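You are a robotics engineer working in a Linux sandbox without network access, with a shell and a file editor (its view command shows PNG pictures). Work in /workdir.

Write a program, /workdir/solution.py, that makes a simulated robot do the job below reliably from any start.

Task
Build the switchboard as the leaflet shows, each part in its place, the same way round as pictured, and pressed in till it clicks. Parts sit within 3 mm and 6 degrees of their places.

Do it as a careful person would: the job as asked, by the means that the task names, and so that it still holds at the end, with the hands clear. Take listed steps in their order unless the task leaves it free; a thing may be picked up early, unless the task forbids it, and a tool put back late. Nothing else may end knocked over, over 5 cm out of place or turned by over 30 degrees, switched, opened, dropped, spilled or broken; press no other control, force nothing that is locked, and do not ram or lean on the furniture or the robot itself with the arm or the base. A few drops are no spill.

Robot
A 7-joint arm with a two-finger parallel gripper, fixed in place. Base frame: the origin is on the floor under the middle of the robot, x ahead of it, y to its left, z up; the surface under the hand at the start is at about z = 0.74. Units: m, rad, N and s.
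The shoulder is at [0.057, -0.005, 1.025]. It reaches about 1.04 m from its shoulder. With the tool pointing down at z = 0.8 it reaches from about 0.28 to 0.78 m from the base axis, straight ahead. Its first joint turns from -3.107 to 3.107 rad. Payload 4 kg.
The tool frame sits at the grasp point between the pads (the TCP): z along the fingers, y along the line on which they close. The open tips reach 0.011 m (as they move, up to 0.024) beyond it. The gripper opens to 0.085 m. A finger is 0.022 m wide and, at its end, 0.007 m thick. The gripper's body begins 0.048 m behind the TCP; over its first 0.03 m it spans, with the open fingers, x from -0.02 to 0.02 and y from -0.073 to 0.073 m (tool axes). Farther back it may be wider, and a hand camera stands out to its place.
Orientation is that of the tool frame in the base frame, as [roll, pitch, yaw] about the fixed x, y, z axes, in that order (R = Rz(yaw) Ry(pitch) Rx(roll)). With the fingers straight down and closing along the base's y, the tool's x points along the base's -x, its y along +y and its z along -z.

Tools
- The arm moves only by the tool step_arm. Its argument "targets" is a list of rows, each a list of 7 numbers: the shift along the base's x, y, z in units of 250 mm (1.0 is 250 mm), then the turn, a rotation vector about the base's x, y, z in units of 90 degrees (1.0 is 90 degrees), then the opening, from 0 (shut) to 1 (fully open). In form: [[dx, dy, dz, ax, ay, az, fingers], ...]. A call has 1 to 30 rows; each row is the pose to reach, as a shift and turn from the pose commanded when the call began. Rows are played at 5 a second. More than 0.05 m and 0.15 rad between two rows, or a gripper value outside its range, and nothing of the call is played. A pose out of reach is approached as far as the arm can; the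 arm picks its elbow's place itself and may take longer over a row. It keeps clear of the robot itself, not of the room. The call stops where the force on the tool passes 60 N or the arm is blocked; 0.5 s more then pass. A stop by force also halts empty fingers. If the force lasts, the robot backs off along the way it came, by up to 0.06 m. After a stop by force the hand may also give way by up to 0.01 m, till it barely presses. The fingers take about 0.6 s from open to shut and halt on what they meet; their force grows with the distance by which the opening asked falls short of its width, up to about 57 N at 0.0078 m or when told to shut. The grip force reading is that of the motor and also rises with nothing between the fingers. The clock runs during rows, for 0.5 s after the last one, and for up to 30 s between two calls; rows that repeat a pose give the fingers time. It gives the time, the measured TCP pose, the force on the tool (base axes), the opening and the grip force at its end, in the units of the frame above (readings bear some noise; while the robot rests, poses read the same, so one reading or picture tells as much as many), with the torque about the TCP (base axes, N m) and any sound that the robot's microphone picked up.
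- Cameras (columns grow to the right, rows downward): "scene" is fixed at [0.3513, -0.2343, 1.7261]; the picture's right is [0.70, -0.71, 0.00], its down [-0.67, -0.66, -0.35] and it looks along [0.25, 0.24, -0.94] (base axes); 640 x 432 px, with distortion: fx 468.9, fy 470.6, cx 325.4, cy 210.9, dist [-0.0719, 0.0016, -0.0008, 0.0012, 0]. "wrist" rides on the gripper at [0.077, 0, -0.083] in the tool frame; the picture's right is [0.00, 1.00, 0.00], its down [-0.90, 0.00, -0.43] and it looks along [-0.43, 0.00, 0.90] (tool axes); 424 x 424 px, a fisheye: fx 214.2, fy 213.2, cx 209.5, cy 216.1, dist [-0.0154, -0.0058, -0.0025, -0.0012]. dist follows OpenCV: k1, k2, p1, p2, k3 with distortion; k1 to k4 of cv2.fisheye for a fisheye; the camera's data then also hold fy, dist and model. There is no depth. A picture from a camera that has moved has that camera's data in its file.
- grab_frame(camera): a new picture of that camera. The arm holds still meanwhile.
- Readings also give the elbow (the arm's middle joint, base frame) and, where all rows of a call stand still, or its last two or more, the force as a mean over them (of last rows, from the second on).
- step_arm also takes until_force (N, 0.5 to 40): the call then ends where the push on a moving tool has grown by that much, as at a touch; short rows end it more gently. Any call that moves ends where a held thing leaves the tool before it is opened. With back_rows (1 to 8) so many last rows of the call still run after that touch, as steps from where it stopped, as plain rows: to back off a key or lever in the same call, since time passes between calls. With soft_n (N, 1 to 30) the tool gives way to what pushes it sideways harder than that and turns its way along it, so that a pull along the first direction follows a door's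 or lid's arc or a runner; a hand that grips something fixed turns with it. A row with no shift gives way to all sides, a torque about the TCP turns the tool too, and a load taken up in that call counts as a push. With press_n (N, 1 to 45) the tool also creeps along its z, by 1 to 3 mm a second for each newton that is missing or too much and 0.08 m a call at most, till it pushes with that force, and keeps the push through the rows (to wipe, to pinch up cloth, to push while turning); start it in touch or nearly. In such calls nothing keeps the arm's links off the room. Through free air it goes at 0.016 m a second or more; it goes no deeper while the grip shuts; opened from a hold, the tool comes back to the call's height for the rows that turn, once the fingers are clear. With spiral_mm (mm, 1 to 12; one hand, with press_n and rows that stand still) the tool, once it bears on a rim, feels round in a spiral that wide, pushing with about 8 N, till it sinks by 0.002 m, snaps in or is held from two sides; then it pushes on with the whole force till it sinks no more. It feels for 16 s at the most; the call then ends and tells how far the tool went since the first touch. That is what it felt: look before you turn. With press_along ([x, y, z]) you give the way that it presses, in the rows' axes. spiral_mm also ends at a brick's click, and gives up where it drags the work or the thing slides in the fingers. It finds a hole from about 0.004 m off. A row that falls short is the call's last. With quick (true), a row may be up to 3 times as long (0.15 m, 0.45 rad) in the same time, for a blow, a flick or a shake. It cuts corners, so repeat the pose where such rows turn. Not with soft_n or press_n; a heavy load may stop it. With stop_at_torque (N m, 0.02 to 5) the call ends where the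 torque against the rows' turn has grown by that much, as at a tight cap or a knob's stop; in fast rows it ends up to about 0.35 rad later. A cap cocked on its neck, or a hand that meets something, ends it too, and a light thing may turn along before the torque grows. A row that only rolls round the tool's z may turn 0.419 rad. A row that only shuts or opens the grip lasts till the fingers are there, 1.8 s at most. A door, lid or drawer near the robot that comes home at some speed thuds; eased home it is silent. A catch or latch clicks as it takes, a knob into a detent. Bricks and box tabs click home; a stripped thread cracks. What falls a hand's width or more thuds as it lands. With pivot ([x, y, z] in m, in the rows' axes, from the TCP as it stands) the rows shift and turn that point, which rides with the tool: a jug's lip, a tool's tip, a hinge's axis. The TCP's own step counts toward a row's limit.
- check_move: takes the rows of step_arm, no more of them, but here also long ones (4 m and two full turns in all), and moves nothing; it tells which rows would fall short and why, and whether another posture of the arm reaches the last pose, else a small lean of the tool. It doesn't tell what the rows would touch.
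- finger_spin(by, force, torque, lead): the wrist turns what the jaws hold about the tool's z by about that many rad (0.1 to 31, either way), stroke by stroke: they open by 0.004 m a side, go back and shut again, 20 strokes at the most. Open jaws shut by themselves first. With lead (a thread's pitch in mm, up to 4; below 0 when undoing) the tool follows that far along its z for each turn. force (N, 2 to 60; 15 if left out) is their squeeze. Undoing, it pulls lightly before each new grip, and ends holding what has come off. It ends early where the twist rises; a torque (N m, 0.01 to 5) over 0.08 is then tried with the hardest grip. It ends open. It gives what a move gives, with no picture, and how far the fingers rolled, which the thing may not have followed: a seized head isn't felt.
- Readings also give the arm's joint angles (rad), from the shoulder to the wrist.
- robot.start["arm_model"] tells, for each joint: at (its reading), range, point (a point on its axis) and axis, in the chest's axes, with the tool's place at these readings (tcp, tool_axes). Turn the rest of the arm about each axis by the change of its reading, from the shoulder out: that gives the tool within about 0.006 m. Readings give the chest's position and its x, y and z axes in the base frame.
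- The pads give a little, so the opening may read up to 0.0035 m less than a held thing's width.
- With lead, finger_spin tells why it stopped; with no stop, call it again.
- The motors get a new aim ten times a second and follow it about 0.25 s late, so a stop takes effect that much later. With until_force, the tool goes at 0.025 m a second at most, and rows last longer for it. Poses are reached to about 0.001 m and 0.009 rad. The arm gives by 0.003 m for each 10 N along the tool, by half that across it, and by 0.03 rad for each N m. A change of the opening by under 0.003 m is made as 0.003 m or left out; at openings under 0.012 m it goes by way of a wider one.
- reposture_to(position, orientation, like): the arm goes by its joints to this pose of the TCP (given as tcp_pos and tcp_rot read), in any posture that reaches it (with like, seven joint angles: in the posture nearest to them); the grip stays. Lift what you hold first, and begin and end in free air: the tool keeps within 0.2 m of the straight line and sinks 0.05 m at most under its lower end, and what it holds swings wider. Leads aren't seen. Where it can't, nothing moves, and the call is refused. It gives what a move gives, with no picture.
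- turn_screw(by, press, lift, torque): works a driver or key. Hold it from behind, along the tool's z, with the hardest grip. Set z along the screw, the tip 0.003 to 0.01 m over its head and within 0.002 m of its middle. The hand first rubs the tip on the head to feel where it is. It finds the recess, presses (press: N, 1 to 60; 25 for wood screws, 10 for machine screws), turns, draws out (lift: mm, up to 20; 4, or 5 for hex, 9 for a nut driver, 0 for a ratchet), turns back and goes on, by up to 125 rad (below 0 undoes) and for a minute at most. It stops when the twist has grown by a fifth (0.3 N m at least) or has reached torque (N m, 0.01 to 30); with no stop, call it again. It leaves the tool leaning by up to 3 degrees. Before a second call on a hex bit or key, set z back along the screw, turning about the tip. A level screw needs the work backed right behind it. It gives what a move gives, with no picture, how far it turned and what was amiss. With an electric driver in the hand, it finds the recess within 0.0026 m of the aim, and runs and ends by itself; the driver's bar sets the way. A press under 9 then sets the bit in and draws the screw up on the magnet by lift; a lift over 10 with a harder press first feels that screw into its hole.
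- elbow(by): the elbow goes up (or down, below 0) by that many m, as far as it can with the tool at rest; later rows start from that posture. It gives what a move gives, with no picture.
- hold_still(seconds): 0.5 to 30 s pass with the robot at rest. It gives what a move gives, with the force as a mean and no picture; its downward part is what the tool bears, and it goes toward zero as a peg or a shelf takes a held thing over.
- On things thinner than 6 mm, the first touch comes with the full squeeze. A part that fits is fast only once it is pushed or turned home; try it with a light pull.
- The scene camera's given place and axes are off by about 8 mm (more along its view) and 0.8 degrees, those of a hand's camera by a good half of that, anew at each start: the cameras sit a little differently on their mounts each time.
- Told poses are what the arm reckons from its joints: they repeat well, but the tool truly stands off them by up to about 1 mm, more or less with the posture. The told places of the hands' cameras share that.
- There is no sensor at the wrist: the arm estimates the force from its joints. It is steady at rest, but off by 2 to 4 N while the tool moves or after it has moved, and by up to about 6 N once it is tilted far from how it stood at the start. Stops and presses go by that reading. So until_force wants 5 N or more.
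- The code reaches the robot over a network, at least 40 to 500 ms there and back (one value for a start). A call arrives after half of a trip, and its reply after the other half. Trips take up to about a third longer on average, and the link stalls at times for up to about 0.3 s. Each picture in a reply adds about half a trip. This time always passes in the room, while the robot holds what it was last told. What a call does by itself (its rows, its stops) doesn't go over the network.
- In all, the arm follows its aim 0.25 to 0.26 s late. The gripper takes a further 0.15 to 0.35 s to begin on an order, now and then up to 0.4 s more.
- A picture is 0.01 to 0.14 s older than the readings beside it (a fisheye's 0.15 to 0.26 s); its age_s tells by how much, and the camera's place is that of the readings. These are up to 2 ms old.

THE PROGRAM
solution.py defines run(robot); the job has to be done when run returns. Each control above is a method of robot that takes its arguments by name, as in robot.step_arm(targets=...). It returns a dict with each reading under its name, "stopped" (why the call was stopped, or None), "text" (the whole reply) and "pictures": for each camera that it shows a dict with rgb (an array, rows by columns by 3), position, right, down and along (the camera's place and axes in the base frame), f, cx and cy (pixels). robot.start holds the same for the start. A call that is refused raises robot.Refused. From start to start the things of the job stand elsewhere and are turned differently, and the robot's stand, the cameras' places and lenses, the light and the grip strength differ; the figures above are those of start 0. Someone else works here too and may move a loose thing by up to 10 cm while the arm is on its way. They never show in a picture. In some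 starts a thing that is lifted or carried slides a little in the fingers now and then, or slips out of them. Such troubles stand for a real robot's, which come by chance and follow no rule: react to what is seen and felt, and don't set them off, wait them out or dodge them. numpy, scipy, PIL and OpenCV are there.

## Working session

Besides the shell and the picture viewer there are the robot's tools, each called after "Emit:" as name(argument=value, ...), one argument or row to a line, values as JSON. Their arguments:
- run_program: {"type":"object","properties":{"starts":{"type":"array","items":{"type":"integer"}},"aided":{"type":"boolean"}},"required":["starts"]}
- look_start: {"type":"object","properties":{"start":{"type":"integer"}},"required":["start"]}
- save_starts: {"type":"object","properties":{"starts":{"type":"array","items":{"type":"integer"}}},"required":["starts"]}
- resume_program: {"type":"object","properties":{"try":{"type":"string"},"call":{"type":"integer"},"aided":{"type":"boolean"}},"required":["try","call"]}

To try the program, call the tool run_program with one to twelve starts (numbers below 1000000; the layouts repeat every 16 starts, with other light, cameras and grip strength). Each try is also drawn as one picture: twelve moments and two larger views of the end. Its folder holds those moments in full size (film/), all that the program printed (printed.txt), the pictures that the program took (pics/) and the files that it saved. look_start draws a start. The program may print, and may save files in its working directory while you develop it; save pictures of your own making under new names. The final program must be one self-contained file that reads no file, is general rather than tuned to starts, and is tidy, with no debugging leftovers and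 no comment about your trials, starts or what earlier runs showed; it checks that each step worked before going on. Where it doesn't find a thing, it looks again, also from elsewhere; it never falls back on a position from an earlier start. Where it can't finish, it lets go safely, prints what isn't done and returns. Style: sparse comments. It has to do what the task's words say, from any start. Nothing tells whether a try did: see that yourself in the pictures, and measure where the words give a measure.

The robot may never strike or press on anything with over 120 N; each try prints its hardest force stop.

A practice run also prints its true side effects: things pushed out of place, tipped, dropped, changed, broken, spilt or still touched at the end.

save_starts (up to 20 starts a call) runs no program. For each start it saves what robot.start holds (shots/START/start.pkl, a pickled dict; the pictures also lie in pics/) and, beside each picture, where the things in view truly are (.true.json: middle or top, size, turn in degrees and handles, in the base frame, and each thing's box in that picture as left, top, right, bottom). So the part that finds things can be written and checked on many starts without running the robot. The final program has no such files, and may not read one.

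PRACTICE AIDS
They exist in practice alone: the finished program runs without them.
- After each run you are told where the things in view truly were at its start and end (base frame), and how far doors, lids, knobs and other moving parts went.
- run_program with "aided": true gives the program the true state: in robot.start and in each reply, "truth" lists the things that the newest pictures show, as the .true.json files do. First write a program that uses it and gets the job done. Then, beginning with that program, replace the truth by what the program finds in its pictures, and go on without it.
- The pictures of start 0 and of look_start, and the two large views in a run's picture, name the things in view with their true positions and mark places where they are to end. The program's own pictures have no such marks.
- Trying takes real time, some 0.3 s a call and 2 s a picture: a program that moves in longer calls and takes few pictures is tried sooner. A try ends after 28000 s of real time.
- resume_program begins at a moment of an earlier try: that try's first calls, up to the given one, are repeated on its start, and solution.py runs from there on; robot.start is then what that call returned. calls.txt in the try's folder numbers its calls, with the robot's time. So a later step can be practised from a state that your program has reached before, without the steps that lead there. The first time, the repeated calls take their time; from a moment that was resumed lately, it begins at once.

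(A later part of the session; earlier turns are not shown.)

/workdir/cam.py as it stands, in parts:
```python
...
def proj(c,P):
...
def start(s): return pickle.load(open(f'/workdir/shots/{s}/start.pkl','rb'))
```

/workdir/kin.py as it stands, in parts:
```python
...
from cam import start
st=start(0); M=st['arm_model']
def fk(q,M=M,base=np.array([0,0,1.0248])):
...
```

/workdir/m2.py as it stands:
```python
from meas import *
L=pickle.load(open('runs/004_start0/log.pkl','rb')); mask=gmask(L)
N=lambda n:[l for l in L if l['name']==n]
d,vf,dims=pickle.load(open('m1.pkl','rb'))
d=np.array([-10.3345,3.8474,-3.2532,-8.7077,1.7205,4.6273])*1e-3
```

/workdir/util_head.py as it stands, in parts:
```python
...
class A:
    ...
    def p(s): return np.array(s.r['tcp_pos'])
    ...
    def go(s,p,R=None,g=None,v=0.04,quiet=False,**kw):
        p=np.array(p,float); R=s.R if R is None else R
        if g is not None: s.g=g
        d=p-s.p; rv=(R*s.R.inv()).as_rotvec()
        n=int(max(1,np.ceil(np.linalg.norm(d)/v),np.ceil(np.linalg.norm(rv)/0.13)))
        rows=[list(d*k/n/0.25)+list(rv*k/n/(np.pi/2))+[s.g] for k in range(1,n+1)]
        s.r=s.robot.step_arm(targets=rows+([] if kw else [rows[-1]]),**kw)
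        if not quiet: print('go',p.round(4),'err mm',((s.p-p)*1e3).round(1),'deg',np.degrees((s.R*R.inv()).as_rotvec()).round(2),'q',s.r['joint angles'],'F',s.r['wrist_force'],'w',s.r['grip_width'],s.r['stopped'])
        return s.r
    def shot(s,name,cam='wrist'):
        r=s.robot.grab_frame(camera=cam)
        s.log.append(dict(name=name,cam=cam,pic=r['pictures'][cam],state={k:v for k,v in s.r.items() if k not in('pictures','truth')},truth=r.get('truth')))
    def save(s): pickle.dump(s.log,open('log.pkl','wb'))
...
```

Emit:
resume_program(
  try="008_start0",
  call=280,
  aided=true,
)

```text
start 0: the program ran to its end; ended at 532 s after 65 calls; force stops 0; side effects: none; picture: runs/009_start0/film.png
truly, at the start (base frame, m): module frame middle [0.534, -0.011, 0.754], turned -165.0 degrees; light switch module middle [0.723, 0.265, 0.751], turned 113.0 degrees; light switch module middle [0.799, 0.324, 0.751], turned -60.0 degrees; light switch module middle [0.748, -0.001, 0.751], turned 137.0 degrees; light switch module middle [0.683, -0.248, 0.751], turned -131.0 degrees; fan dimmer module middle [0.673, -0.157, 0.761], turned -93.0 degrees; pilot lamp module middle [0.736, 0.189, 0.751], turned 31.0 degrees; fuse module middle [0.693, 0.056, 0.757], turned -88.0 degrees; bell push module middle [0.736, -0.088, 0.757], turned -72.0 degrees; light switch module middle [0.867, -0.223, 0.751], turned -71.0 degrees; socket module middle [0.732, 0.111, 0.756], turned -71.0 degrees; dimmer knob middle [0.687, -0.307, 0.747], turned -91.0 degrees; cover plate middle [0.486, -0.24, 0.752], turned 12.0 degrees; plate rest middle [0.572, -0.01, 0.745], turned -90.0 degrees; inlet elbow middle [0.517, 0.382, 0.77], turned -90.0 degrees
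truly, at the end (base frame, m): module frame middle [0.575, 0.2, 0.781], turned -90.0 degrees; light switch module middle [0.723, 0.265, 0.751], turned 113.0 degrees; light switch module middle [0.799, 0.324, 0.751], turned -60.0 degrees; light switch module middle [0.611, 0.228, 0.794], turned -90.0 degrees; light switch module middle [0.683, -0.248, 0.751], turned -131.0 degrees; fan dimmer module middle [0.611, 0.155, 0.786], turned -90.0 degrees; pilot lamp module middle [0.736, 0.189, 0.751], turned 31.0 degrees; fuse module middle [0.539, 0.234, 0.782], turned -90.0 degrees; bell push module middle [0.539, 0.211, 0.783], turned -90.0 degrees; light switch module middle [0.867, -0.223, 0.751], turned -71.0 degrees; socket module middle [0.539, 0.155, 0.781], turned -90.0 degrees; dimmer knob middle [0.611, 0.155, 0.805], turned -89.0 degrees; cover plate middle [0.575, 0.2, 0.789], turned 90.0 degrees; plate rest middle [0.572, -0.01, 0.745], turned -90.0 degrees; filter spout middle [0.623, 0.373, 0.828], turned -90.0 degrees; fitting stand middle [0.585, 0.373, 0.752], turned -90.0 degrees
5.3] | mean force: [-3.26, -2.8, 4.68] | torque: [0.2, -0.38, -0.02] | grip_width: 0.0 | grasp_force: 46.7
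PRESS 10 tcp_pos: [0.54, 0.2347, 0.8291] | wrist_force: [-4.8, -3.2, 9.8] | mean force: [-4.58, -3.43, 9.23] | torque: [0.16, -0.35, -0.04] | grip_width: 0.0 | grasp_force: 46.7
PRESS 15 tcp_pos: [0.5401, 0.235, 0.8285] | wrist_force: [-4.8, -3.3, 14.6] | mean force: [-5.35, -3.71, 13.89] | torque: [0.14, -0.3, -0.01] | grip_width: 0.0 | grasp_force: 46.6
PRESS 20 tcp_pos: [0.5407, 0.2351, 0.8277] | wrist_force: [-5.8, -4.5, 19.0] | mean force: [-6.06, -4.31, 18.76] | torque: [0.11, -0.2, 0.0] | grip_width: 0.0 | grasp_force: 46.7
PRESS 25 tcp_pos: [0.5406, 0.2351, 0.827] | wrist_force: [-7.3, -5.4, 24.8] | mean force: [-7.18, -5.14, 24.08] | torque: [0.07, -0.11, 0.01] | grip_width: 0.0 | grasp_force: 46.4
PRESS 30 tcp_pos: [0.5401, 0.2345, 0.8221] | wrist_force: [-9.8, -7.2, 28.5] | mean force: [-8.66, -6.29, 26.65] | torque: [0.17, 0.06, 0.03] | grip_width: 0.0 | grasp_force: 46.9 | heard: snap
{'name': 'fuse module', 'centre': [0.539, 0.234, 0.782], 'size': [0.022, 0.044, 0.034], 'yaw': -90.0, 'tilt': 0, 'foot_top_z': [0.765, 0.799]}
DOWN tcp_pos: [0.6108, 0.1552, 0.837] | wrist_force: [-2.4, -1.3, 0.4] | torque: [0.16, -0.28, 0.01] | grip_width: 0.0 | grasp_force: 46.6 | stopped in row 1: the force on the tool changed by as much as was asked; the commanded pose now lies on the row's line, as far along as the tool got
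PRESS 5 tcp_pos: [0.6109, 0.1554, 0.8369] | wrist_force: [-4.1, -1.8, 4.9] | mean force: [-3.83, -1.6, 4.6] | torque: [0.15, -0.27, 0.0] | grip_width: 0.0 | grasp_force: 46.5
PRESS 10 tcp_pos: [0.6109, 0.1554, 0.8368] | wrist_force: [-6.2, -2.2, 11.1] | mean force: [-5.58, -2.16, 9.54] | torque: [0.09, -0.21, 0.0] | grip_width: 0.0 | grasp_force: 47.0
PRESS 15 tcp_pos: [0.6109, 0.1553, 0.8367] | wrist_force: [-7.2, -2.6, 14.3] | mean force: [-7.2, -2.66, 14.25] | torque: [0.08, -0.15, 0.0] | grip_width: 0.0 | grasp_force: 46.6
PRESS 20 tcp_pos: [0.611, 0.1553, 0.8366] | wrist_force: [-9.3, -3.4, 20.5] | mean force: [-9.02, -3.26, 19.47] | torque: [0.07, -0.1, 0.0] | grip_width: 0.0 | grasp_force: 46.9
PRESS 25 tcp_pos: [0.6107, 0.1552, 0.8358] | wrist_force: [-10.5, -4.8, 25.5] | mean force: [-10.09, -4.35, 23.75] | torque: [0.14, 0.05, 0.0] | grip_width: 0.0 | grasp_force: 46.4 | heard: snap
{'name': 'dimmer knob', 'centre': [0.611, 0.155, 0.805], 'size': [0.024, 0.024, 0.015], 'yaw': -89.0, 'tilt': 0, 'foot_top_z': [0.797, 0.812]}
```

```bash
cd /workdir && sed -e 's/| wrist_force[^|]*//; s/| torque[^|]*//; s/| grasp_force: [0-9.]*//' runs/009_start0/printed.txt | cut -c1-190
```

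```text
GRIP tcp_pos: [0.3997, 0.1997, 0.7852] | mean force: [-0.13, -2.54, -0.21] | grip_width: 0.0445 
DOWN tcp_pos: [0.6112, 0.234, 0.8302] | grip_width: 0.0445  | stopped in row 1: the force on the tool changed by as much as was asked; the commanded pose now lies on the row's line, as far a
{'name': 'light switch module', 'centre': [0.611, 0.237, 0.803], 'size': [0.022, 0.044, 0.035], 'yaw': -90.0, 'tilt': 0, 'foot_top_z': [0.785, 0.82]}
GRIP tcp_pos: [0.6112, 0.234, 0.8302] | mean force: [-0.58, -0.81, 0.21] | grip_width: 0.0502 
{'name': 'light switch module', 'centre': [0.611, 0.228, 0.794], 'size': [0.022, 0.044, 0.035], 'yaw': -90.0, 'tilt': 60, 'foot_top_z': [0.775, 0.812]}
DOWN tcp_pos: [0.6111, 0.2341, 0.8315] | grip_width: 0.0  | stopped in row 1: the force on the tool changed by as much as was asked; the commanded pose now lies on the row's line, as far alo
PRESS 5 tcp_pos: [0.6112, 0.2343, 0.8313] | mean force: [-2.82, -2.09, 4.2] | grip_width: 0.0 
PRESS 10 tcp_pos: [0.6112, 0.2343, 0.8313] | mean force: [-4.07, -2.54, 9.0] | grip_width: 0.0 
PRESS 15 tcp_pos: [0.6112, 0.2344, 0.8312] | mean force: [-5.96, -3.36, 14.28] | grip_width: 0.0 
PRESS 20 tcp_pos: [0.6113, 0.2345, 0.8311] | mean force: [-7.66, -4.05, 19.2] | grip_width: 0.0 
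PRESS 25 tcp_pos: [0.6117, 0.2351, 0.8309] | mean force: [-9.31, -4.55, 24.2] | grip_width: 0.0 
PRESS 30 tcp_pos: [0.6117, 0.2351, 0.8308] | mean force: [-11.03, -4.17, 29.25] | grip_width: 0.0 
PRESS 35 tcp_pos: [0.6118, 0.2351, 0.8307] | mean force: [-12.66, -4.71, 33.9] | grip_width: 0.0 
PRESS 40 tcp_pos: [0.6119, 0.2353, 0.8306] | mean force: [-14.39, -5.49, 39.14] | grip_width: 0.0 
PRESS 45 tcp_pos: [0.6122, 0.2358, 0.8303] | mean force: [-16.16, -5.8, 43.92] | grip_width: 0.0 
{'name': 'light switch module', 'centre': [0.611, 0.228, 0.794], 'size': [0.022, 0.044, 0.035], 'yaw': -90.0, 'tilt': 65, 'foot_top_z': [0.776, 0.811]}
DOWN tcp_pos: [0.5398, 0.2345, 0.8293] | grip_width: 0.0  | stopped in row 1: the force on the tool changed by as much as was asked; the commanded pose now lies on the row's line, as far alo
PRESS 5 tcp_pos: [0.54, 0.2346, 0.8292] | mean force: [-3.26, -2.8, 4.68] | grip_width: 0.0 
PRESS 10 tcp_pos: [0.54, 0.2347, 0.8291] | mean force: [-4.58, -3.43, 9.23] | grip_width: 0.0 
PRESS 15 tcp_pos: [0.5401, 0.235, 0.8285] | mean force: [-5.35, -3.71, 13.89] | grip_width: 0.0 
PRESS 20 tcp_pos: [0.5407, 0.2351, 0.8277] | mean force: [-6.06, -4.31, 18.76] | grip_width: 0.0 
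PRESS 25 tcp_pos: [0.5406, 0.2351, 0.827] | mean force: [-7.18, -5.14, 24.08] | grip_width: 0.0 
PRESS 30 tcp_pos: [0.5401, 0.2345, 0.8221] | mean force: [-8.66, -6.29, 26.65] | grip_width: 0.0  | heard: snap
{'name': 'fuse module', 'centre': [0.539, 0.234, 0.782], 'size': [0.022, 0.044, 0.034], 'yaw': -90.0, 'tilt': 0, 'foot_top_z': [0.765, 0.799]}
DOWN tcp_pos: [0.6108, 0.1552, 0.837] | grip_width: 0.0  | stopped in row 1: the force on the tool changed by as much as was asked; the commanded pose now lies on the row's line, as far alon
PRESS 5 tcp_pos: [0.6109, 0.1554, 0.8369] | mean force: [-3.83, -1.6, 4.6] | grip_width: 0.0 
PRESS 10 tcp_pos: [0.6109, 0.1554, 0.8368] | mean force: [-5.58, -2.16, 9.54] | grip_width: 0.0 
PRESS 15 tcp_pos: [0.6109, 0.1553, 0.8367] | mean force: [-7.2, -2.66, 14.25] | grip_width: 0.0 
PRESS 20 tcp_pos: [0.611, 0.1553, 0.8366] | mean force: [-9.02, -3.26, 19.47] | grip_width: 0.0 
PRESS 25 tcp_pos: [0.6107, 0.1552, 0.8358] | mean force: [-10.09, -4.35, 23.75] | grip_width: 0.0  | heard: snap
{'name': 'dimmer knob', 'centre': [0.611, 0.155, 0.805], 'size': [0.024, 0.024, 0.015], 'yaw': -89.0, 'tilt': 0, 'foot_top_z': [0.797, 0.812]}
```

Emit:
save_starts(
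  starts=[16,17,18,19,20,21,22,23,24,25,26,27,28,29,30,31,32,33,34,35],
)

```text
shots/16: start.pkl, pics/000_scene.true.json, pics/000_wrist.true.json
shots/17: start.pkl, pics/000_scene.true.json, pics/000_wrist.true.json
shots/18: start.pkl, pics/000_scene.true.json, pics/000_wrist.true.json
shots/19: start.pkl, pics/000_scene.true.json, pics/000_wrist.true.json
shots/20: start.pkl, pics/000_scene.true.json, pics/000_wrist.true.json
shots/21: start.pkl, pics/000_scene.true.json, pics/000_wrist.true.json
shots/22: start.pkl, pics/000_scene.true.json, pics/000_wrist.true.json
shots/23: start.pkl, pics/000_scene.true.json, pics/000_wrist.true.json
shots/24: start.pkl, pics/000_scene.true.json, pics/000_wrist.true.json
shots/25: start.pkl, pics/000_scene.true.json, pics/000_wrist.true.json
shots/26: start.pkl, pics/000_scene.true.json, pics/000_wrist.true.json
shots/27: start.pkl, pics/000_scene.true.json, pics/000_wrist.true.json
shots/28: start.pkl, pics/000_scene.true.json, pics/000_wrist.true.json
shots/29: start.pkl, pics/000_scene.true.json, pics/000_wrist.true.json
shots/30: start.pkl, pics/000_scene.true.json, pics/000_wrist.true.json
shots/31: start.pkl, pics/000_scene.true.json, pics/000_wrist.true.json
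shots/32: start.pkl, pics/000_scene.true.json, pics/000_wrist.true.json
shots/33: start.pkl, pics/000_scene.true.json, pics/000_wrist.true.json
shots/34: start.pkl, pics/000_scene.true.json, pics/000_wrist.true.json
shots/35: start.pkl, pics/000_scene.true.json, pics/000_wrist.true.json
```

Emit:
save_starts(
  starts=[36,37,38,39,40,41,42,43,44,45,46,47,48,49,50,51,52,53,54,55],
)

```text
shots/36: start.pkl, pics/000_scene.true.json, pics/000_wrist.true.json
shots/37: start.pkl, pics/000_scene.true.json, pics/000_wrist.true.json
shots/38: start.pkl, pics/000_scene.true.json, pics/000_wrist.true.json
shots/39: start.pkl, pics/000_scene.true.json, pics/000_wrist.true.json
shots/40: start.pkl, pics/000_scene.true.json, pics/000_wrist.true.json
shots/41: start.pkl, pics/000_scene.true.json, pics/000_wrist.true.json
shots/42: start.pkl, pics/000_scene.true.json, pics/000_wrist.true.json
shots/43: start.pkl, pics/000_scene.true.json, pics/000_wrist.true.json
shots/44: start.pkl, pics/000_scene.true.json, pics/000_wrist.true.json
shots/45: start.pkl, pics/000_scene.true.json, pics/000_wrist.true.json
shots/46: start.pkl, pics/000_scene.true.json, pics/000_wrist.true.json
shots/47: start.pkl, pics/000_scene.true.json, pics/000_wrist.true.json
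shots/48: start.pkl, pics/000_scene.true.json, pics/000_wrist.true.json
shots/49: start.pkl, pics/000_scene.true.json, pics/000_wrist.true.json
shots/50: start.pkl, pics/000_scene.true.json, pics/000_wrist.true.json
shots/51: start.pkl, pics/000_scene.true.json, pics/000_wrist.true.json
shots/52: start.pkl, pics/000_scene.true.json, pics/000_wrist.true.json
shots/53: start.pkl, pics/000_scene.true.json, pics/000_wrist.true.json
shots/54: start.pkl, pics/000_scene.true.json, pics/000_wrist.true.json
shots/55: start.pkl, pics/000_scene.true.json, pics/000_wrist.true.json
```

```bash
cd /workdir && cat > t1.py <<'EOF'
from cam import *
ims=[]
for s in range(0,56):
    st=start(s); c=st['pictures']['wrist']
    im=cv2.resize(c['rgb'][20:340,:,::-1],None,fx=0.55,fy=0.55,interpolation=cv2.INTER_AREA); cv2.putText(im,str(s),(3,14),0,0.5,(0,255,255),1); ims.append(im)
    if s<18: print(s,st['tcp_pos'],st['tcp_rot'],st['joint angles'],st['chest position'],st['chest axes'][0])
cv2.imwrite('v/a.png',np.vstack([np.hstack(ims[i:i+8]) for i in range(0,56,8)]))
print(start(0)['arm_model']); print({k:v for k,v in start(0)['pictures']['wrist'].items() if k!='rgb'})
EOF
python t1.py
```

```text
0 [0.4476, 0.1061, 1.1025] [-3.141, 0.0, -3.142] [-0.515, 0.428, -1.204, 1.41, 0.398, 1.569, 2.484] [-0.0, -0.0, 1.0248] [1.0, 0.0004, 0.0]
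1 [0.4983, -0.2168, 1.0016] [-3.14, 0.002, -3.141] [-0.068, 0.504, 0.639, 1.419, -0.302, 1.316, -2.419] [-0.0, -0.0001, 1.0249] [1.0, 0.0004, 0.0]
2 [0.4469, 0.1074, 1.1023] [3.138, 0.0, 3.14] [-0.475, 0.387, -1.105, 1.414, 0.34, 1.548, 2.534] [-0.0001, -0.0, 1.0247] [1.0, 0.0, 0.0]
3 [0.3465, -0.3024, 1.0617] [3.141, 0.0, -3.142] [-0.805, 0.258, 0.016, 1.504, -0.003, 1.377, -2.321] [0.0001, 0.0001, 1.0248] [1.0, 0.0, 0.0]
4 [0.417, 0.1576, 1.0809] [3.141, 0.002, -3.14] [-0.192, 0.274, -0.801, 1.515, 0.197, 1.435, 2.525] [0.0, 0.0001, 1.0248] [1.0, 0.0004, 0.0]
5 [0.367, 0.2675, 1.0665] [3.141, 0.0, 3.141] [0.564, 0.244, -0.197, 1.515, 0.049, 1.388, 2.379] [-0.0, -0.0, 1.0249] [1.0, 0.0004, 0.0]
6 [0.526, 0.1486, 1.0004] [3.142, -0.002, 3.141] [-0.131, 0.576, -0.75, 1.381, 0.391, 1.339, 2.513] [0.0001, -0.0, 1.0248] [1.0, 0.0, 0.0]
7 [0.4536, 0.0745, 1.088] [3.14, -0.002, -3.14] [-0.579, 0.407, -1.141, 1.456, 0.367, 1.513, 2.592] [0.0001, 0.0, 1.0249] [1.0, 0.0004, 0.0]
8 [0.4158, 0.0795, 1.0748] [3.141, 0.0, 3.14] [-0.754, 0.454, -1.445, 1.593, 0.452, 1.496, 2.426] [0.0, -0.0001, 1.0251] [1.0, 0.0, 0.0]
9 [0.46, 0.0048, 1.098] [3.14, 0.002, -3.142] [-0.836, 0.623, -1.555, 1.429, 0.627, 1.676, 2.503] [0.0002, 0.0001, 1.0246] [1.0, 0.0004, 0.0]
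10 [0.3735, -0.2681, 1.0165] [-3.142, 0.0, -3.14] [-0.541, 0.278, 0.223, 1.634, -0.065, 1.237, -2.363] [-0.0001, 0.0002, 1.0249] [1.0, 0.0004, 0.0]
11 [0.3472, 0.3011, 1.0384] [3.14, 0.0, -3.142] [0.785, 0.272, -0.024, 1.564, 0.005, 1.306, 2.332] [0.0, 0.0, 1.0247] [1.0, 0.0004, 0.0]
12 [0.2589, -0.352, 1.0957] [3.141, 0.0, -3.141] [-1.028, 0.218, 0.042, 1.45, -0.009, 1.473, -2.072] [0.0001, -0.0002, 1.0247] [1.0, 0.0004, 0.0]
13 [0.3871, -0.3328, 0.9972] [-3.14, 0.0, -3.138] [-0.764, 0.414, 0.049, 1.492, -0.019, 1.236, -2.323] [0.0001, -0.0001, 1.0248] [1.0, 0.0004, 0.0]
14 [0.412, -0.2037, 1.1032] [-3.141, 0.002, -3.142] [-0.073, 0.236, 0.602, 1.438, -0.134, 1.506, -2.471] [-0.0001, -0.0001, 1.0248] [1.0, 0.0004, 0.0]
15 [0.5108, 0.1438, 1.0334] [3.142, -0.002, 3.141] [-0.185, 0.532, -0.831, 1.361, 0.389, 1.415, 2.506] [0.0001, -0.0001, 1.0248] [1.0, 0.0004, 0.0]
16 [0.3952, -0.236, 1.1029] [3.142, 0.0, 3.142] [-0.311, 0.234, 0.405, 1.422, -0.091, 1.504, -2.429] [0.0002, 0.0001, 1.0248] [1.0, 0.0004, 0.0]
17 [0.4816, -0.251, 1.0659] [3.142, -0.002, 3.141] [-0.173, 0.471, 0.621, 1.248, -0.267, 1.506, -2.382] [0.0001, -0.0001, 1.0246] [1.0, 0.0, 0.0]
{'at': [-0.514, 0.4283, -1.2048, 1.41023, 0.39846, 1.56923, 2.48343], 'range': [[-3.05433, 3.05433], [-2.19911, 2.19911], [-3.05433, 3.05433], [0.03491, 2.53073], [-3.05433, 3.05433], [-2.04204, 2.04204], [-3.05433, 3.05433]], 'point': [[0.06, 0.0, -0.1284], [0.0574, -0.0047, 0.0], [0.1303, -0.0532, 0.1914], [0.2028, -0.0915, 0.3852], [0.3641, 0.0407, 0.3874], [0.4477, 0.1056, 0.3873], [0.4477, 0.1058, 0.2198]], 'axis': [[0.0, 0.0, 1.0], [0.4917, 0.8708, 0.0], [-0.3617, 0.2042, -0.9097], [-0.5636, 0.7293, 0.3879], [-0.7909, -0.6119, 0.0013], [-0.6119, 0.7909, -0.0001], [-0.0003, -0.0001, 1.0]], 'slides': [False, False, False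, False, False, False, False], 'tcp': [0.4477, 0.1058, 0.0778], 'tool_axes': [[-1.0, -0.0003, -0.0003], [-0.0003, 1.0, 0.0001], [0.0003, 0.0001, -1.0]]}
{'position': array([0.3709, 0.106 , 1.1866]), 'right': array([6.0e-04, 1.0e+00, 1.9e-03]), 'down': array([ 0.9028, -0.0014,  0.4301]), 'along': array([ 0.4301,  0.0014, -0.9028]), 'f': 214.2, 'cx': 209.5, 'cy': 216.1, 'fy': 213.2, 'dist': array([-0.0154, -0.0058, -0.0025, -0.0012]), 'model': 'fisheye', 'age_s': 0.223}
```

View /workdir/v/a.png

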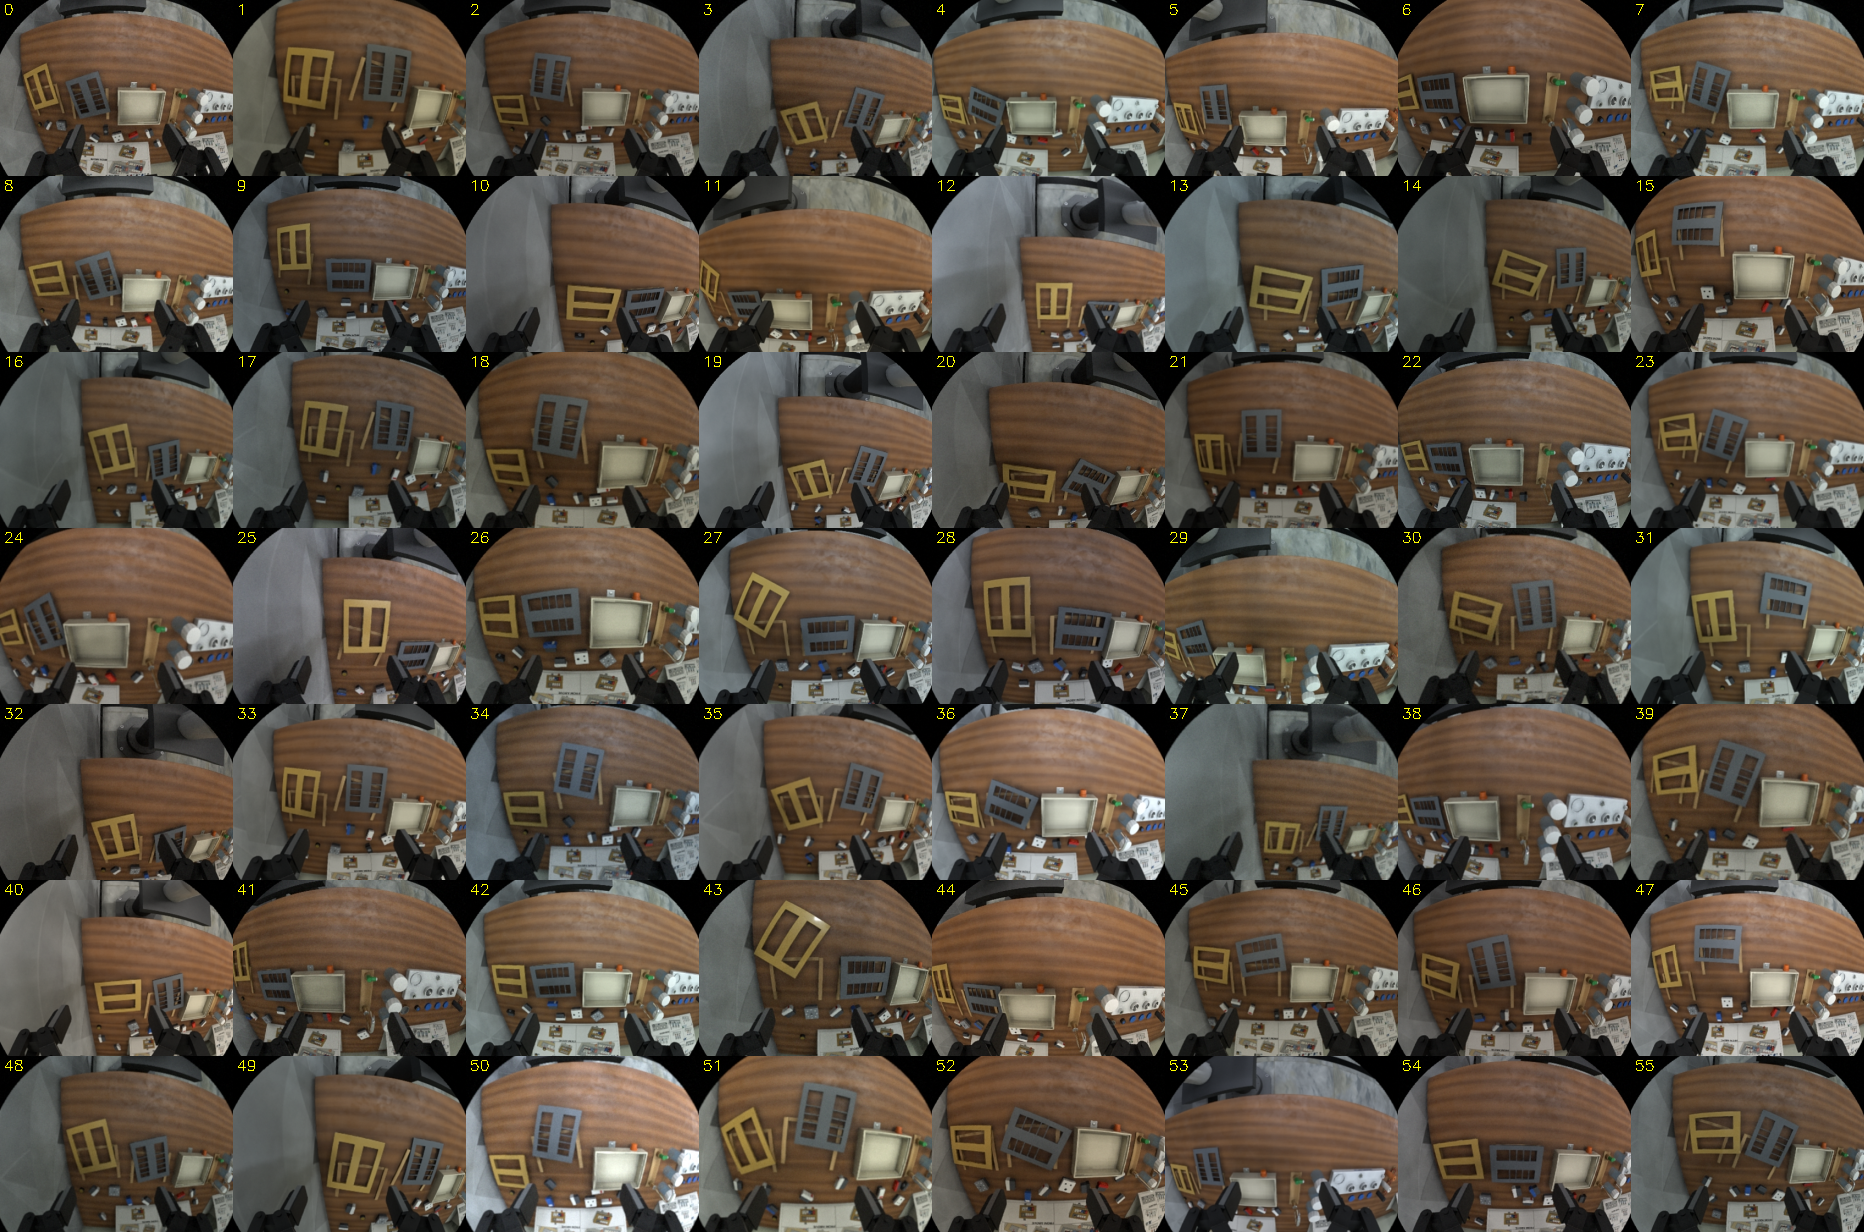

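```bash
cd /workdir && cat m3.py; cat > t1.py <<'EOF'
from cam import *
L=[]
for r in ('004','005','006','008','009'): L+=pickle.load(open(f'runs/{r}_start0/log.pkl','rb'))
L=[l for l in L if l['cam']=='wrist']
def crops(p,n,maxz=1):
    out=[]
    for l in L:
        c=l['pic']; d=np.linalg.norm(c['position']-p); u=proj(c,np.array(p))
        if l['truth'] is None: continue
        if not any(np.linalg.norm(np.array(t['centre'])-p)<0.004 for t in l['truth']): continue
        if 40<u[0]<384 and 30<u[1]<270: out.append((d,u,c))
    out.sort(key=lambda t:t[0]); res=[]
    for d,u,c in out[:n]:
        h=int(0.04/d*214); im=cv2.getRectSubPix(c['rgb'],(2*h,2*h),tuple(map(float,u)))
        res.append(cv2.resize(im[...,::-1],(300,300),interpolation=cv2.INTER_CUBIC))
    return res+[np.zeros((300,300,3),np.uint8)]*(n-len(res))
rows=[np.hstack(crops((0.736,0.189,0.751),3)+crops((0.748,-0.001,0.751),3)),np.hstack(crops((0.4,0.2,0.758),3)+crops((0.736,-0.088,0.757),3)),np.hstack(crops((0.693,0.056,0.757),3)+crops((0.673,-0.157,0.761),3))]
cv2.imwrite('v/a.png',np.clip((np.vstack(rows)/255.)**0.7*290,0,255).astype(np.uint8))
EOF
python t1.py
```

```text
from m2 import *
import sys
H=N('hand')
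def tip(w): return -32.4+ 0+np.sqrt(57.15**2-(w/2-5.3)**2) 
for w in (85,64.2,51.3,38,25.1,13.3,0): print(w,round(tip(w),1),end='; ')
def edges(b):
    x0,y0,z0,x1,y1,z1=b
    return rect(x0,x1,y0,y1,z0)+rect(x0,x1,y0,y1,z1)+[((x,y,z0),(x,y,z1)) for x in(x0,x1) for y in(y0,y1)]
def model(w):
    t=tip(w); E=[]
    for s in(-1,1):
        E+=edges((-11,s*w/2,t-38,11,s*(w/2+7),t))
    E+=edges((-62,-20,-125,-34,20,-80))
    Rc=np.array([[0,1,0],[-0.903,0,-0.43],[-0.43,0,0.903]]).T
    E+=[tuple(Rc@np.array(p)+[77,0,-83] for p in e) for e in edges((-13,-13,-28,13,13,0))]
    E+=edges((40,-46,-165,74,46,-135))
    for z,r in((-100,38),(-140,43),(-200,46),(-260,46)):
        a=np.linspace(0,2*np.pi,25); P=np.c_[r*np.cos(a),r*np.sin(a),z+0*a]; E+=list(zip(P[:-1],P[1:]))
    return E
ims=[]
off=np.array(eval(sys.argv[1]))
for l in [H[1],H[3],H[5],H[6]]:
    s=l['state']; R=Rot.from_euler('xyz',s['tcp_rot']).as_matrix(); t=np.array(s['tcp_pos'])
    f=3.6; im=cv2.resize(np.clip((l['pic']['rgb'][...,::-1]/255.)**0.55*300,0,255).astype(np.uint8),None,fx=f,fy=f,interpolation=cv2.INTER_CUBIC)
    for a,b in model(s['grip_width']*1e3):
        u=((proj(l['pic'],np.array([a,b])@R.T*1e-3+t)+off+0.5)*f).astype(int); cv2.line(im,tuple(u[0]),tuple(u[1]),(0,255,0),1)
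    ims.append(im[0:600,1000:1700])
cv2.imwrite('v/a.png',np.vstack([np.hstack(ims[:2]),np.hstack(ims[2:])]))
```

View /workdir/v/a.png

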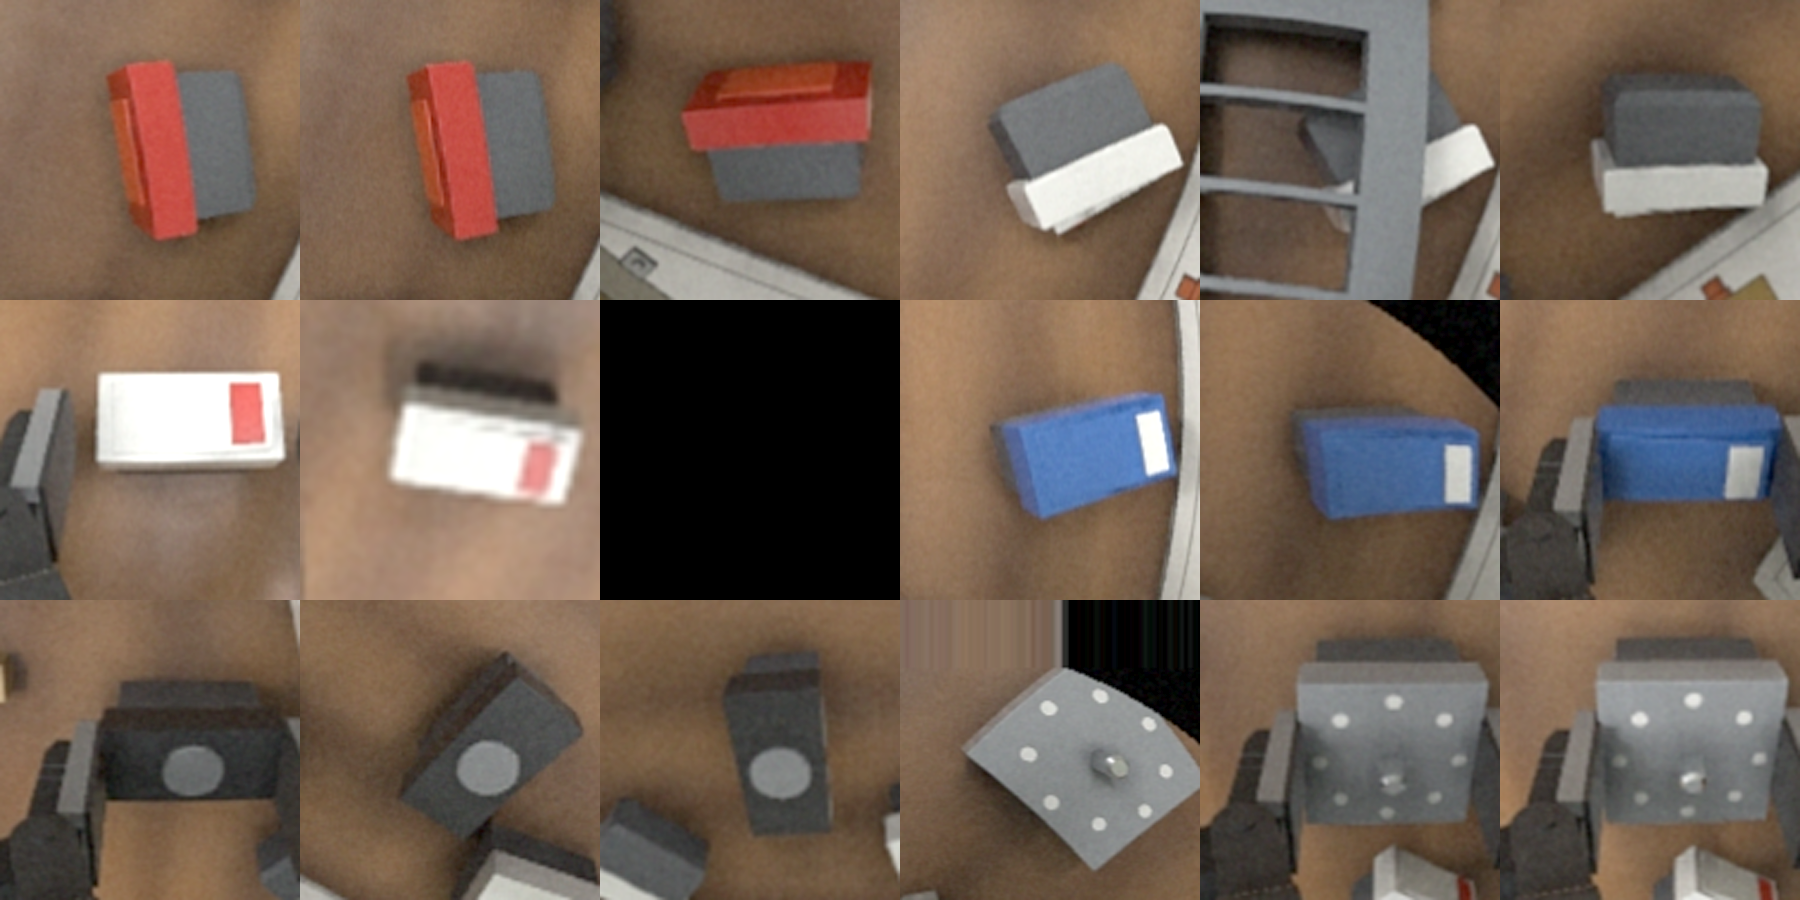

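```bash
mkdir -p /workdir/src && cd /workdir/src && cat > a_geometry.py <<'EOF'
"""Builds the switchboard from what the hand camera sees.

Lengths are in mm and poses are 4x4 matrices in the base frame. A part's own frame has its
z up and its y pointing away from the robot when it sits as the leaflet shows it.
"""
from itertools import product

import cv2
import numpy as np
from scipy import ndimage
from scipy.optimize import least_squares
from scipy.spatial.transform import Rotation

X, Y, Z = np.eye(3)
DOWN = np.diag([-1.0, 1.0, -1.0])
TABLE = 740.0


class Trouble(Exception):
    """A step went wrong and has to be tried anew."""


class Dropped(Trouble):
    """The held part left the fingers."""


def turn(axis, degrees=1.0):
    return Rotation.from_rotvec(np.radians(np.multiply(axis, degrees))).as_matrix()


def turn_of(matrix):
    return np.degrees(Rotation.from_matrix(matrix).as_rotvec())


def pose(place=(0, 0, 0), axes=None):
    result = np.eye(4)
    result[:3, 3] = place
    if axes is not None:
        result[:3, :3] = axes
    return result


def inverse(frame):
    return np.linalg.inv(frame)


def shifted(frame, shift):
    return pose(shift) @ frame


def apply(frame, points):
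    return np.asarray(points) @ np.swapaxes(frame[..., :3, :3], -1, -2) + frame[..., None, :3, 3]


def spot(frame, point):
    return frame[:3, :3] @ point + frame[:3, 3]


def gap(first, second):
    """Distance and angle between two poses."""
    return (np.linalg.norm(first[:3, 3] - second[:3, 3]),
            np.linalg.norm(turn_of(first[:3, :3] @ second[:3, :3].T)))


def wrap(degrees):
    return (degrees + 180) % 360 - 180


def heading(vector):
    return np.degrees(np.arctan2(vector[1], vector[0]))


def tool_axes(yaw, tilt=0.0):
    """The camera looks towards yaw; a tilt below zero puts it on top of the hand."""
    return turn(Z, yaw) @ turn(Y, -tilt) @ DOWN


def yaw_and_lean(frame):
    axis = np.cross(-Z, frame[:3, 2])
    lean = axis * np.degrees(np.arctan2(np.linalg.norm(axis), -frame[2, 2])) / max(np.linalg.norm(axis), 1e-9)
    yaw = heading(-turn(-lean) @ frame[:3, 0])
    return yaw, turn(Z, -yaw) @ lean


def line(start, end, step=40.0, spin=None):
    """Poses from start to end; spin is the change of yaw if it is not the shortest."""
    (yaw, lean), (last_yaw, last_lean) = yaw_and_lean(start), yaw_and_lean(end)
    spin = wrap(last_yaw - yaw) if spin is None else spin
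    shift = end[:3, 3] - start[:3, 3]
    swing = np.hypot(spin, np.linalg.norm(last_lean - lean))
    count = int(np.ceil(max(np.linalg.norm(shift) / step, swing / 7.0, 1e-3)))
    return [pose(start[:3, 3] + shift * s, turn(Z, yaw + spin * s) @ turn(lean + (last_lean - lean) * s) @ DOWN)
            for s in np.arange(1, count + 1) / count]


def grid(*axes):
    return np.stack(np.meshgrid(*axes, indexing='ij'), -1)


def corners(low, high):
    return np.array(list(product(*zip(low, high))), float)


def disc(radius):
    return cv2.getStructuringElement(cv2.MORPH_ELLIPSE, (2 * radius + 1,) * 2)
EOF
cat > b_arm.py <<'EOF'


# ---------------------------------------------------------------- the arm

FULL_OPENING = 85.0
WRIST_LENGTH = 309.5


def tip(opening):
    """How far the fingertips reach beyond the TCP."""
    return np.sqrt(57.15 ** 2 - (opening / 2 - 5.3) ** 2) - 32.6


def finger_boxes(opening):
    """Pads, their backs, knuckles and links as (low, high) in the tool frame."""
    side, end = opening / 2, tip(opening)
    boxes = [((-11, side, end - 38), (11, side + 7.5, end)),
             ((-11, side, end - 38), (11, side + 13, end - 18)),
             ((-20, side - 2, end - 56), (20, side + 31, end - 37)),
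             ((-14, 0, -92), (14, min(side + 44, 73), end - 46))]
    return [np.sort(np.array(box) * [1, s, 1], axis=0) for box in boxes for s in (1, -1)]


def box_skin(low, high, step):
    points = grid(*[np.linspace(a, b, int(np.ceil((b - a) / step)) + 1) for a, b in zip(low, high)]).reshape(-1, 3)
    return points[((points == low) | (points == high)).any(1)]


def hand_points(opening):
    """Points on the pads, and points on the rest of the hand up to the wrist."""
    boxes = finger_boxes(opening)
    pads = np.vstack([box_skin(*box, 5.5) for box in boxes[:4]])
    boxes = boxes[4:] + [((-58, -18, -112), (-34, 18, -79)), ((40, -46, -160), (72, 46, -128)),
                         ((60, -14, -114), (100, 14, -78))]
    angle, z = grid(np.radians(np.arange(0, 360, 22.5)), np.arange(-79, -330, -20)).reshape(-1, 2).T
    radius = np.where(z > -125, 38, 46)
    tube = np.c_[radius * np.cos(angle), radius * np.sin(angle), z]
    return pads, np.vstack([box_skin(*box, 15) for box in boxes] + [tube])


class Kinematics:
    def __init__(self, start):
        model = start['arm_model']
        chest = pose(np.array(start['chest position']) * 1e3, np.array(start['chest axes']).T)
        self.at = np.array(model['at'])
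        self.limit = np.array(model['range'])
        self.points = apply(chest, np.array(model['point']) * 1e3)
        axes = np.array(model['axis']) @ chest[:3, :3].T
        self.axes = axes / np.linalg.norm(axes, axis=1, keepdims=True)
        self.cross = np.cross(np.eye(3)[None], self.axes[:, None])
        self.tcp = chest @ pose(np.array(model['tcp']) * 1e3, np.array(model['tool_axes']).T)

    def forward(self, joints):
        """Tool poses, joint places and joint axes for rows of joint angles."""
        angle = (joints - self.at)[..., None, None]
        steps = np.tile(np.eye(4), (len(joints), 7, 1, 1))
        steps[..., :3, :3] += np.sin(angle) * self.cross + (1 - np.cos(angle)) * (self.cross @ self.cross)
        steps[..., :3, 3] = self.points - np.einsum('njab,jb->nja', steps[..., :3, :3], self.points)
        for j in range(1, 7):
            steps[:, j] = steps[:, j - 1] @ steps[:, j]
        points = np.einsum('njab,jb->nja', steps[..., :3, :3], self.points) + steps[..., :3, 3]
        return steps[:, 6] @ self.tcp, points, np.einsum('njab,jb->nja', steps[..., :3, :3], self.axes)

    def allowed(self, joints):
        inside = (joints > self.limit[:, 0] + 0.08) & (joints < self.limit[:, 1] - 0.08)
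        return inside.all(-1) & (joints[..., 3] > 0.3) & (np.abs(joints[..., 5]) > 0.15)

    def solve(self, poses, swivel):
        """Elbow-up joint angles with the third joint given, and which of them are usable."""
        wrist = poses[:, :3, 3] - WRIST_LENGTH * poses[:, :3, 2]
        joints = np.tile([0, 0.6, swivel, 1.3, 0, 0, 0.0], (len(poses), 1))
        joints[:, 0] = np.arctan2(wrist[:, 1], wrist[:, 0] - self.points[0, 0]) + 0.5 * swivel
        free = [0, 1, 3]
        for _ in range(14):
            _, points, axes = self.forward(joints)
            slope = np.cross(axes[:, free], points[:, 5:6] - points[:, free])
            step = np.linalg.solve(slope @ slope.swapaxes(1, 2) + 30 * np.eye(3), slope @ (wrist - points[:, 5])[..., None])
            joints[:, free] += np.clip(step[..., 0], -0.4, 0.4)
            joints[:, 3] = np.clip(joints[:, 3], 0.2, 2.6)
        tool, points, axes = self.forward(joints)
        basis = np.stack([np.cross(axes[:, 5], axes[:, 4]), axes[:, 5], axes[:, 4]], 1)
        rest = basis @ poses[:, :3, :3] @ tool[:, :3, :3].swapaxes(1, 2) @ basis.swapaxes(1, 2)
        joints[:, 4] = np.arctan2(rest[:, 1, 2], rest[:, 0, 2])
        joints[:, 5] = np.arccos(np.clip(rest[:, 2, 2], -1, 1))
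        joints[:, 6] = np.arctan2(rest[:, 2, 1], -rest[:, 2, 0])
        return joints, self.allowed(joints) & (np.linalg.norm(wrist - points[:, 5], axis=1) < 2)

    def follow(self, joints, poses):
        """The postures that the arm will take along these poses, or None if it can't."""
        postures = []
        for goal in poses:
            for _ in range(3):
                tool, points, axes = (a[0] for a in self.forward(joints[None]))
                error = np.r_[(goal[:3, 3] - tool[:3, 3]) * 1e-3, np.radians(turn_of(goal[:3, :3] @ tool[:3, :3].T))]
                slope = np.c_[np.cross(axes, tool[:3, 3] - points) * 1e-3, axes]
                joints = joints + slope @ np.linalg.solve(slope.T @ slope + 1e-5 * np.eye(6), error)
            if np.abs(error).max() > 0.003 or not self.allowed(joints):
                return None
            postures.append(joints)
        return np.array(postures)


class Arm:
    def __init__(self, robot):
        self.robot = robot
        self.kinematics = Kinematics(robot.start)
        self.opening = FULL_OPENING
        self.holding = False
        self.clicks = 0
        self.read(robot.start)
        self.aim = self.tcp

    def read(self, reply):
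        self.tcp = pose(np.array(reply['tcp_pos']) * 1e3, Rotation.from_euler('xyz', reply['tcp_rot']).as_matrix())
        self.joints = np.array(reply['joint angles'])
        self.force = np.array(reply['wrist_force'])
        self.width = reply['grip_width'] * 1e3
        self.stopped = reply.get('stopped') or ''
        heard = [row for row in reply.get('text', '').splitlines() if row.startswith('heard')]
        self.clicks += any('snap' in row or 'click' in row for row in heard)
        if self.stopped:
            self.aim = self.tcp
        if self.holding and ('left the tool' in self.stopped or self.width < 8):
            self.holding = False
            raise Dropped('the part left the fingers')

    def send(self, poses, **options):
        rows = [[*(p[:3, 3] - self.aim[:3, 3]) / 250, *turn_of(p[:3, :3] @ self.aim[:3, :3].T) / 90,
                 min(self.opening / 85.5, 1.0)] for p in poses]
        reply = self.robot.step_arm(targets=np.round(rows, 6).tolist(), **options)
        self.aim = poses[-1]
        self.read(reply)

    def play(self, poses):
        """Moves through free air."""
        poses = list(poses) + [poses[-1]]
        for part in np.array_split(np.array(poses), -(-len(poses) // 24)):
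            self.send(part)
            if self.stopped and 'left the tool' not in self.stopped:
                raise Trouble(self.stopped)
        distance, angle = gap(self.aim, self.tcp)
        share = 1.0 if distance > 1.6 or angle > 1.0 else 0.3
        self.aim = pose(self.aim[:3, 3] + share * (self.tcp[:3, 3] - self.aim[:3, 3]),
                        turn(share * turn_of(self.tcp[:3, :3] @ self.aim[:3, :3].T)) @ self.aim[:3, :3])

    def move(self, goal, step=40.0):
        for _ in range(3):
            self.play(line(self.aim, goal, step))
            distance, angle = gap(goal, self.tcp)
            if distance < 1.6 and angle < 1.0:
                return
        raise Trouble('the arm does not get to its pose')

    def feel(self, goal, force=7.0):
        """Moves slowly and tells whether it touched something on the way."""
        self.send(line(self.aim, goal), until_force=force)
        return bool(self.stopped)

    def fingers(self, opening):
        self.opening, self.holding = opening, False
        self.send([self.aim] * 2)

    def push(self, force, rows=7, **options):
        self.send([self.aim] * rows, press_n=force, press_along=[0, 0, -1], **options)
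        self.aim = pose((*self.aim[:2, 3], self.tcp[2, 3] - 0.3 * force), self.aim[:3, :3])

    def reposture(self, goal, joints):
        self.aim = goal
        self.read(self.robot.reposture_to(position=(goal[:3, 3] * 1e-3).tolist(), like=joints.tolist(),
                                          orientation=Rotation.from_matrix(goal[:3, :3]).as_euler('xyz').tolist()))
        if self.stopped or gap(goal, self.tcp)[0] > 5:
            self.aim = self.tcp
            raise Trouble('the arm did not change its posture')
EOF
cd .. && cat src/a_geometry.py src/b_arm.py > lib.py && cat > t1.py <<'EOF'
from lib import *
import pickle,time
np.set_printoptions(precision=3,suppress=True,linewidth=170)
st=pickle.load(open('shots/0/start.pkl','rb')); K=Kinematics(st)
P=np.array([pose((575.2,155,830),tool_axes(-90)),pose((491.1,-22.6,810),tool_axes(-165.3)),pose((735.8,-88.9,860),tool_axes(-72.2))])
t=time.time(); print(K.solve(P,-0.585),time.time()-t); q,_=K.solve(P,-0.585); print(K.forward(q)[0][:,:3,3], [gap(a,b) for a,b in zip(K.forward(q)[0],P)])
q0=np.array([-0.239, 0.597, -0.271, 1.85, 0.23, 0.731, 0.091]); t=time.time()
print(K.follow(q0,line(K.forward(q0[None])[0][0],P[0]))[-1],time.time()-t,'true -0.037, 0.841, -0.585, 1.461, 0.508, 0.99, 0.895')
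print([len(a) for a in hand_points(58)], yaw_and_lean(pose((0,0,0),tool_axes(100,35))))
for s in range(0,56):
    st=pickle.load(open(f'shots/{s}/start.pkl','rb')); K=Kinematics(st); q=np.array(st['joint angles']); T=K.forward(q[None])[0][0]
    Q=K.follow(q,line(T,pose((450,0,1020),tool_axes(180)),spin=(180 if q[6]<0 else -180)-yaw_and_lean(T)[0]))
    print(s,round(T[1,3]),None if Q is None else (Q[-1][2].round(2),K.forward(Q)[1][:,3,1].min().round()),end=' | ')
EOF
python t1.py | sed 's/np.float64//g'
```

```text
(array([[-0.032,  0.844, -0.585,  1.454,  0.513,  0.998,  0.892],
       [-0.445,  0.701, -0.585,  1.865,  0.554,  0.743, -0.195],
       [-0.282,  1.141, -0.585,  0.64 ,  0.53 ,  1.452,  1.825]]), array([ True,  True,  True])) 0.001926422119140625
[[575.079 155.224 829.932]
 [491.049 -22.37  809.942]
 [735.835 -88.653 859.917]] [((0.26372992540370166), (0.0015992139360747964)), ((0.2426524560198179), (0.0003724774397323499)), ((0.26306966007688715), (0.0029408094914091065))]
[-0.038  0.847 -0.595  1.454  0.522  1.002  0.886] 0.005694866180419922 true -0.037, 0.841, -0.585, 1.461, 0.508, 0.99, 0.895
[368, 672] ((100.0), array([ -0., -35.,   0.]))
0 106 ((-0.47), (-89.0)) | 1 -217 ((-0.05), (-19.0)) | 2 107 ((-0.4), (-76.0)) | 3 -303 ((-0.68), (-77.0)) | 4 158 ((-0.18), (-27.0)) | 5 268 ((0.44), (25.0)) | 6 148 ((-0.08), (-36.0)) | 7 75 ((-0.43), (-92.0)) | 8 79 ((-0.6), (-125.0)) | 9 5 ((-0.71), (-181.0)) | 10 -268 ((-0.45), (-62.0)) | 11 301 ((0.66), (39.0)) | 12 -352 ((-0.68), (-74.0)) | 13 -333 ((-0.73), (-116.0)) | 14 -204 ((0.01), (-13.0)) | 15 144 ((-0.16), (-45.0)) | 16 -236 ((-0.2), (-34.0)) | 17 -251 ((-0.07), (-37.0)) | 18 50 ((-0.31), (-97.0)) | 19 -327 ((-0.68), (-81.0)) | 20 -273 ((-0.51), (-68.0)) | 21 56 ((-0.4), (-92.0)) | 22 159 ((-0.19), (-38.0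)) | 23 9 ((-0.71), (-178.0)) | 24 259 ((0.35), (21.0)) | 25 -276 ((-0.53), (-68.0)) | 26 83 ((-0.29), (-93.0)) | 27 -42 ((2.21), (-253.0)) | 28 -199 ((-0.01), (-7.0)) | 29 242 ((0.37), (21.0)) | 30 -27 ((2.29), (-226.0)) | 31 -158 ((-0.11), (-14.0)) | 32 -247 ((-0.61), (-57.0)) | 33 -150 ((-0.1), (-13.0)) | 34 -6 ((2.3), (-208.0)) | 35 -277 ((-0.23), (-59.0)) | 36 22 ((-0.41), (-112.0)) | 37 -251 ((-0.51), (-47.0)) | 38 240 ((0.17), (7.0)) | 39 -35 ((0.07), (-0.0)) | 40 -237 ((-0.31), (-32.0)) | 41 302 ((0.56), (38.0)) | 42 102 ((-0.47), (-90.0)) | 43 -166 ((0.04), (-3.0)) | 44 171 ((-0.12), (-21.0)) | 45 -35 ((2.33), (-206.0)) | 46 119 ((-0.39), (-80.0)) | 47 93 ((-0.47), (-92.0)) | 48 -151 ((-0.1), (-13.0)) | 49 -361 ((-0.76), (-134.0)) | 50 62 ((-0.41), (-102.0)) | 51 -121 ((0.09), (1.0)) | 52 -75 ((0.06), (-1.0)) | 53 310 ((0.68), (38.0)) | 54 -135 ((0.26), (14.0)) | 55 -162 ((0.18), (8.0)) | 
```

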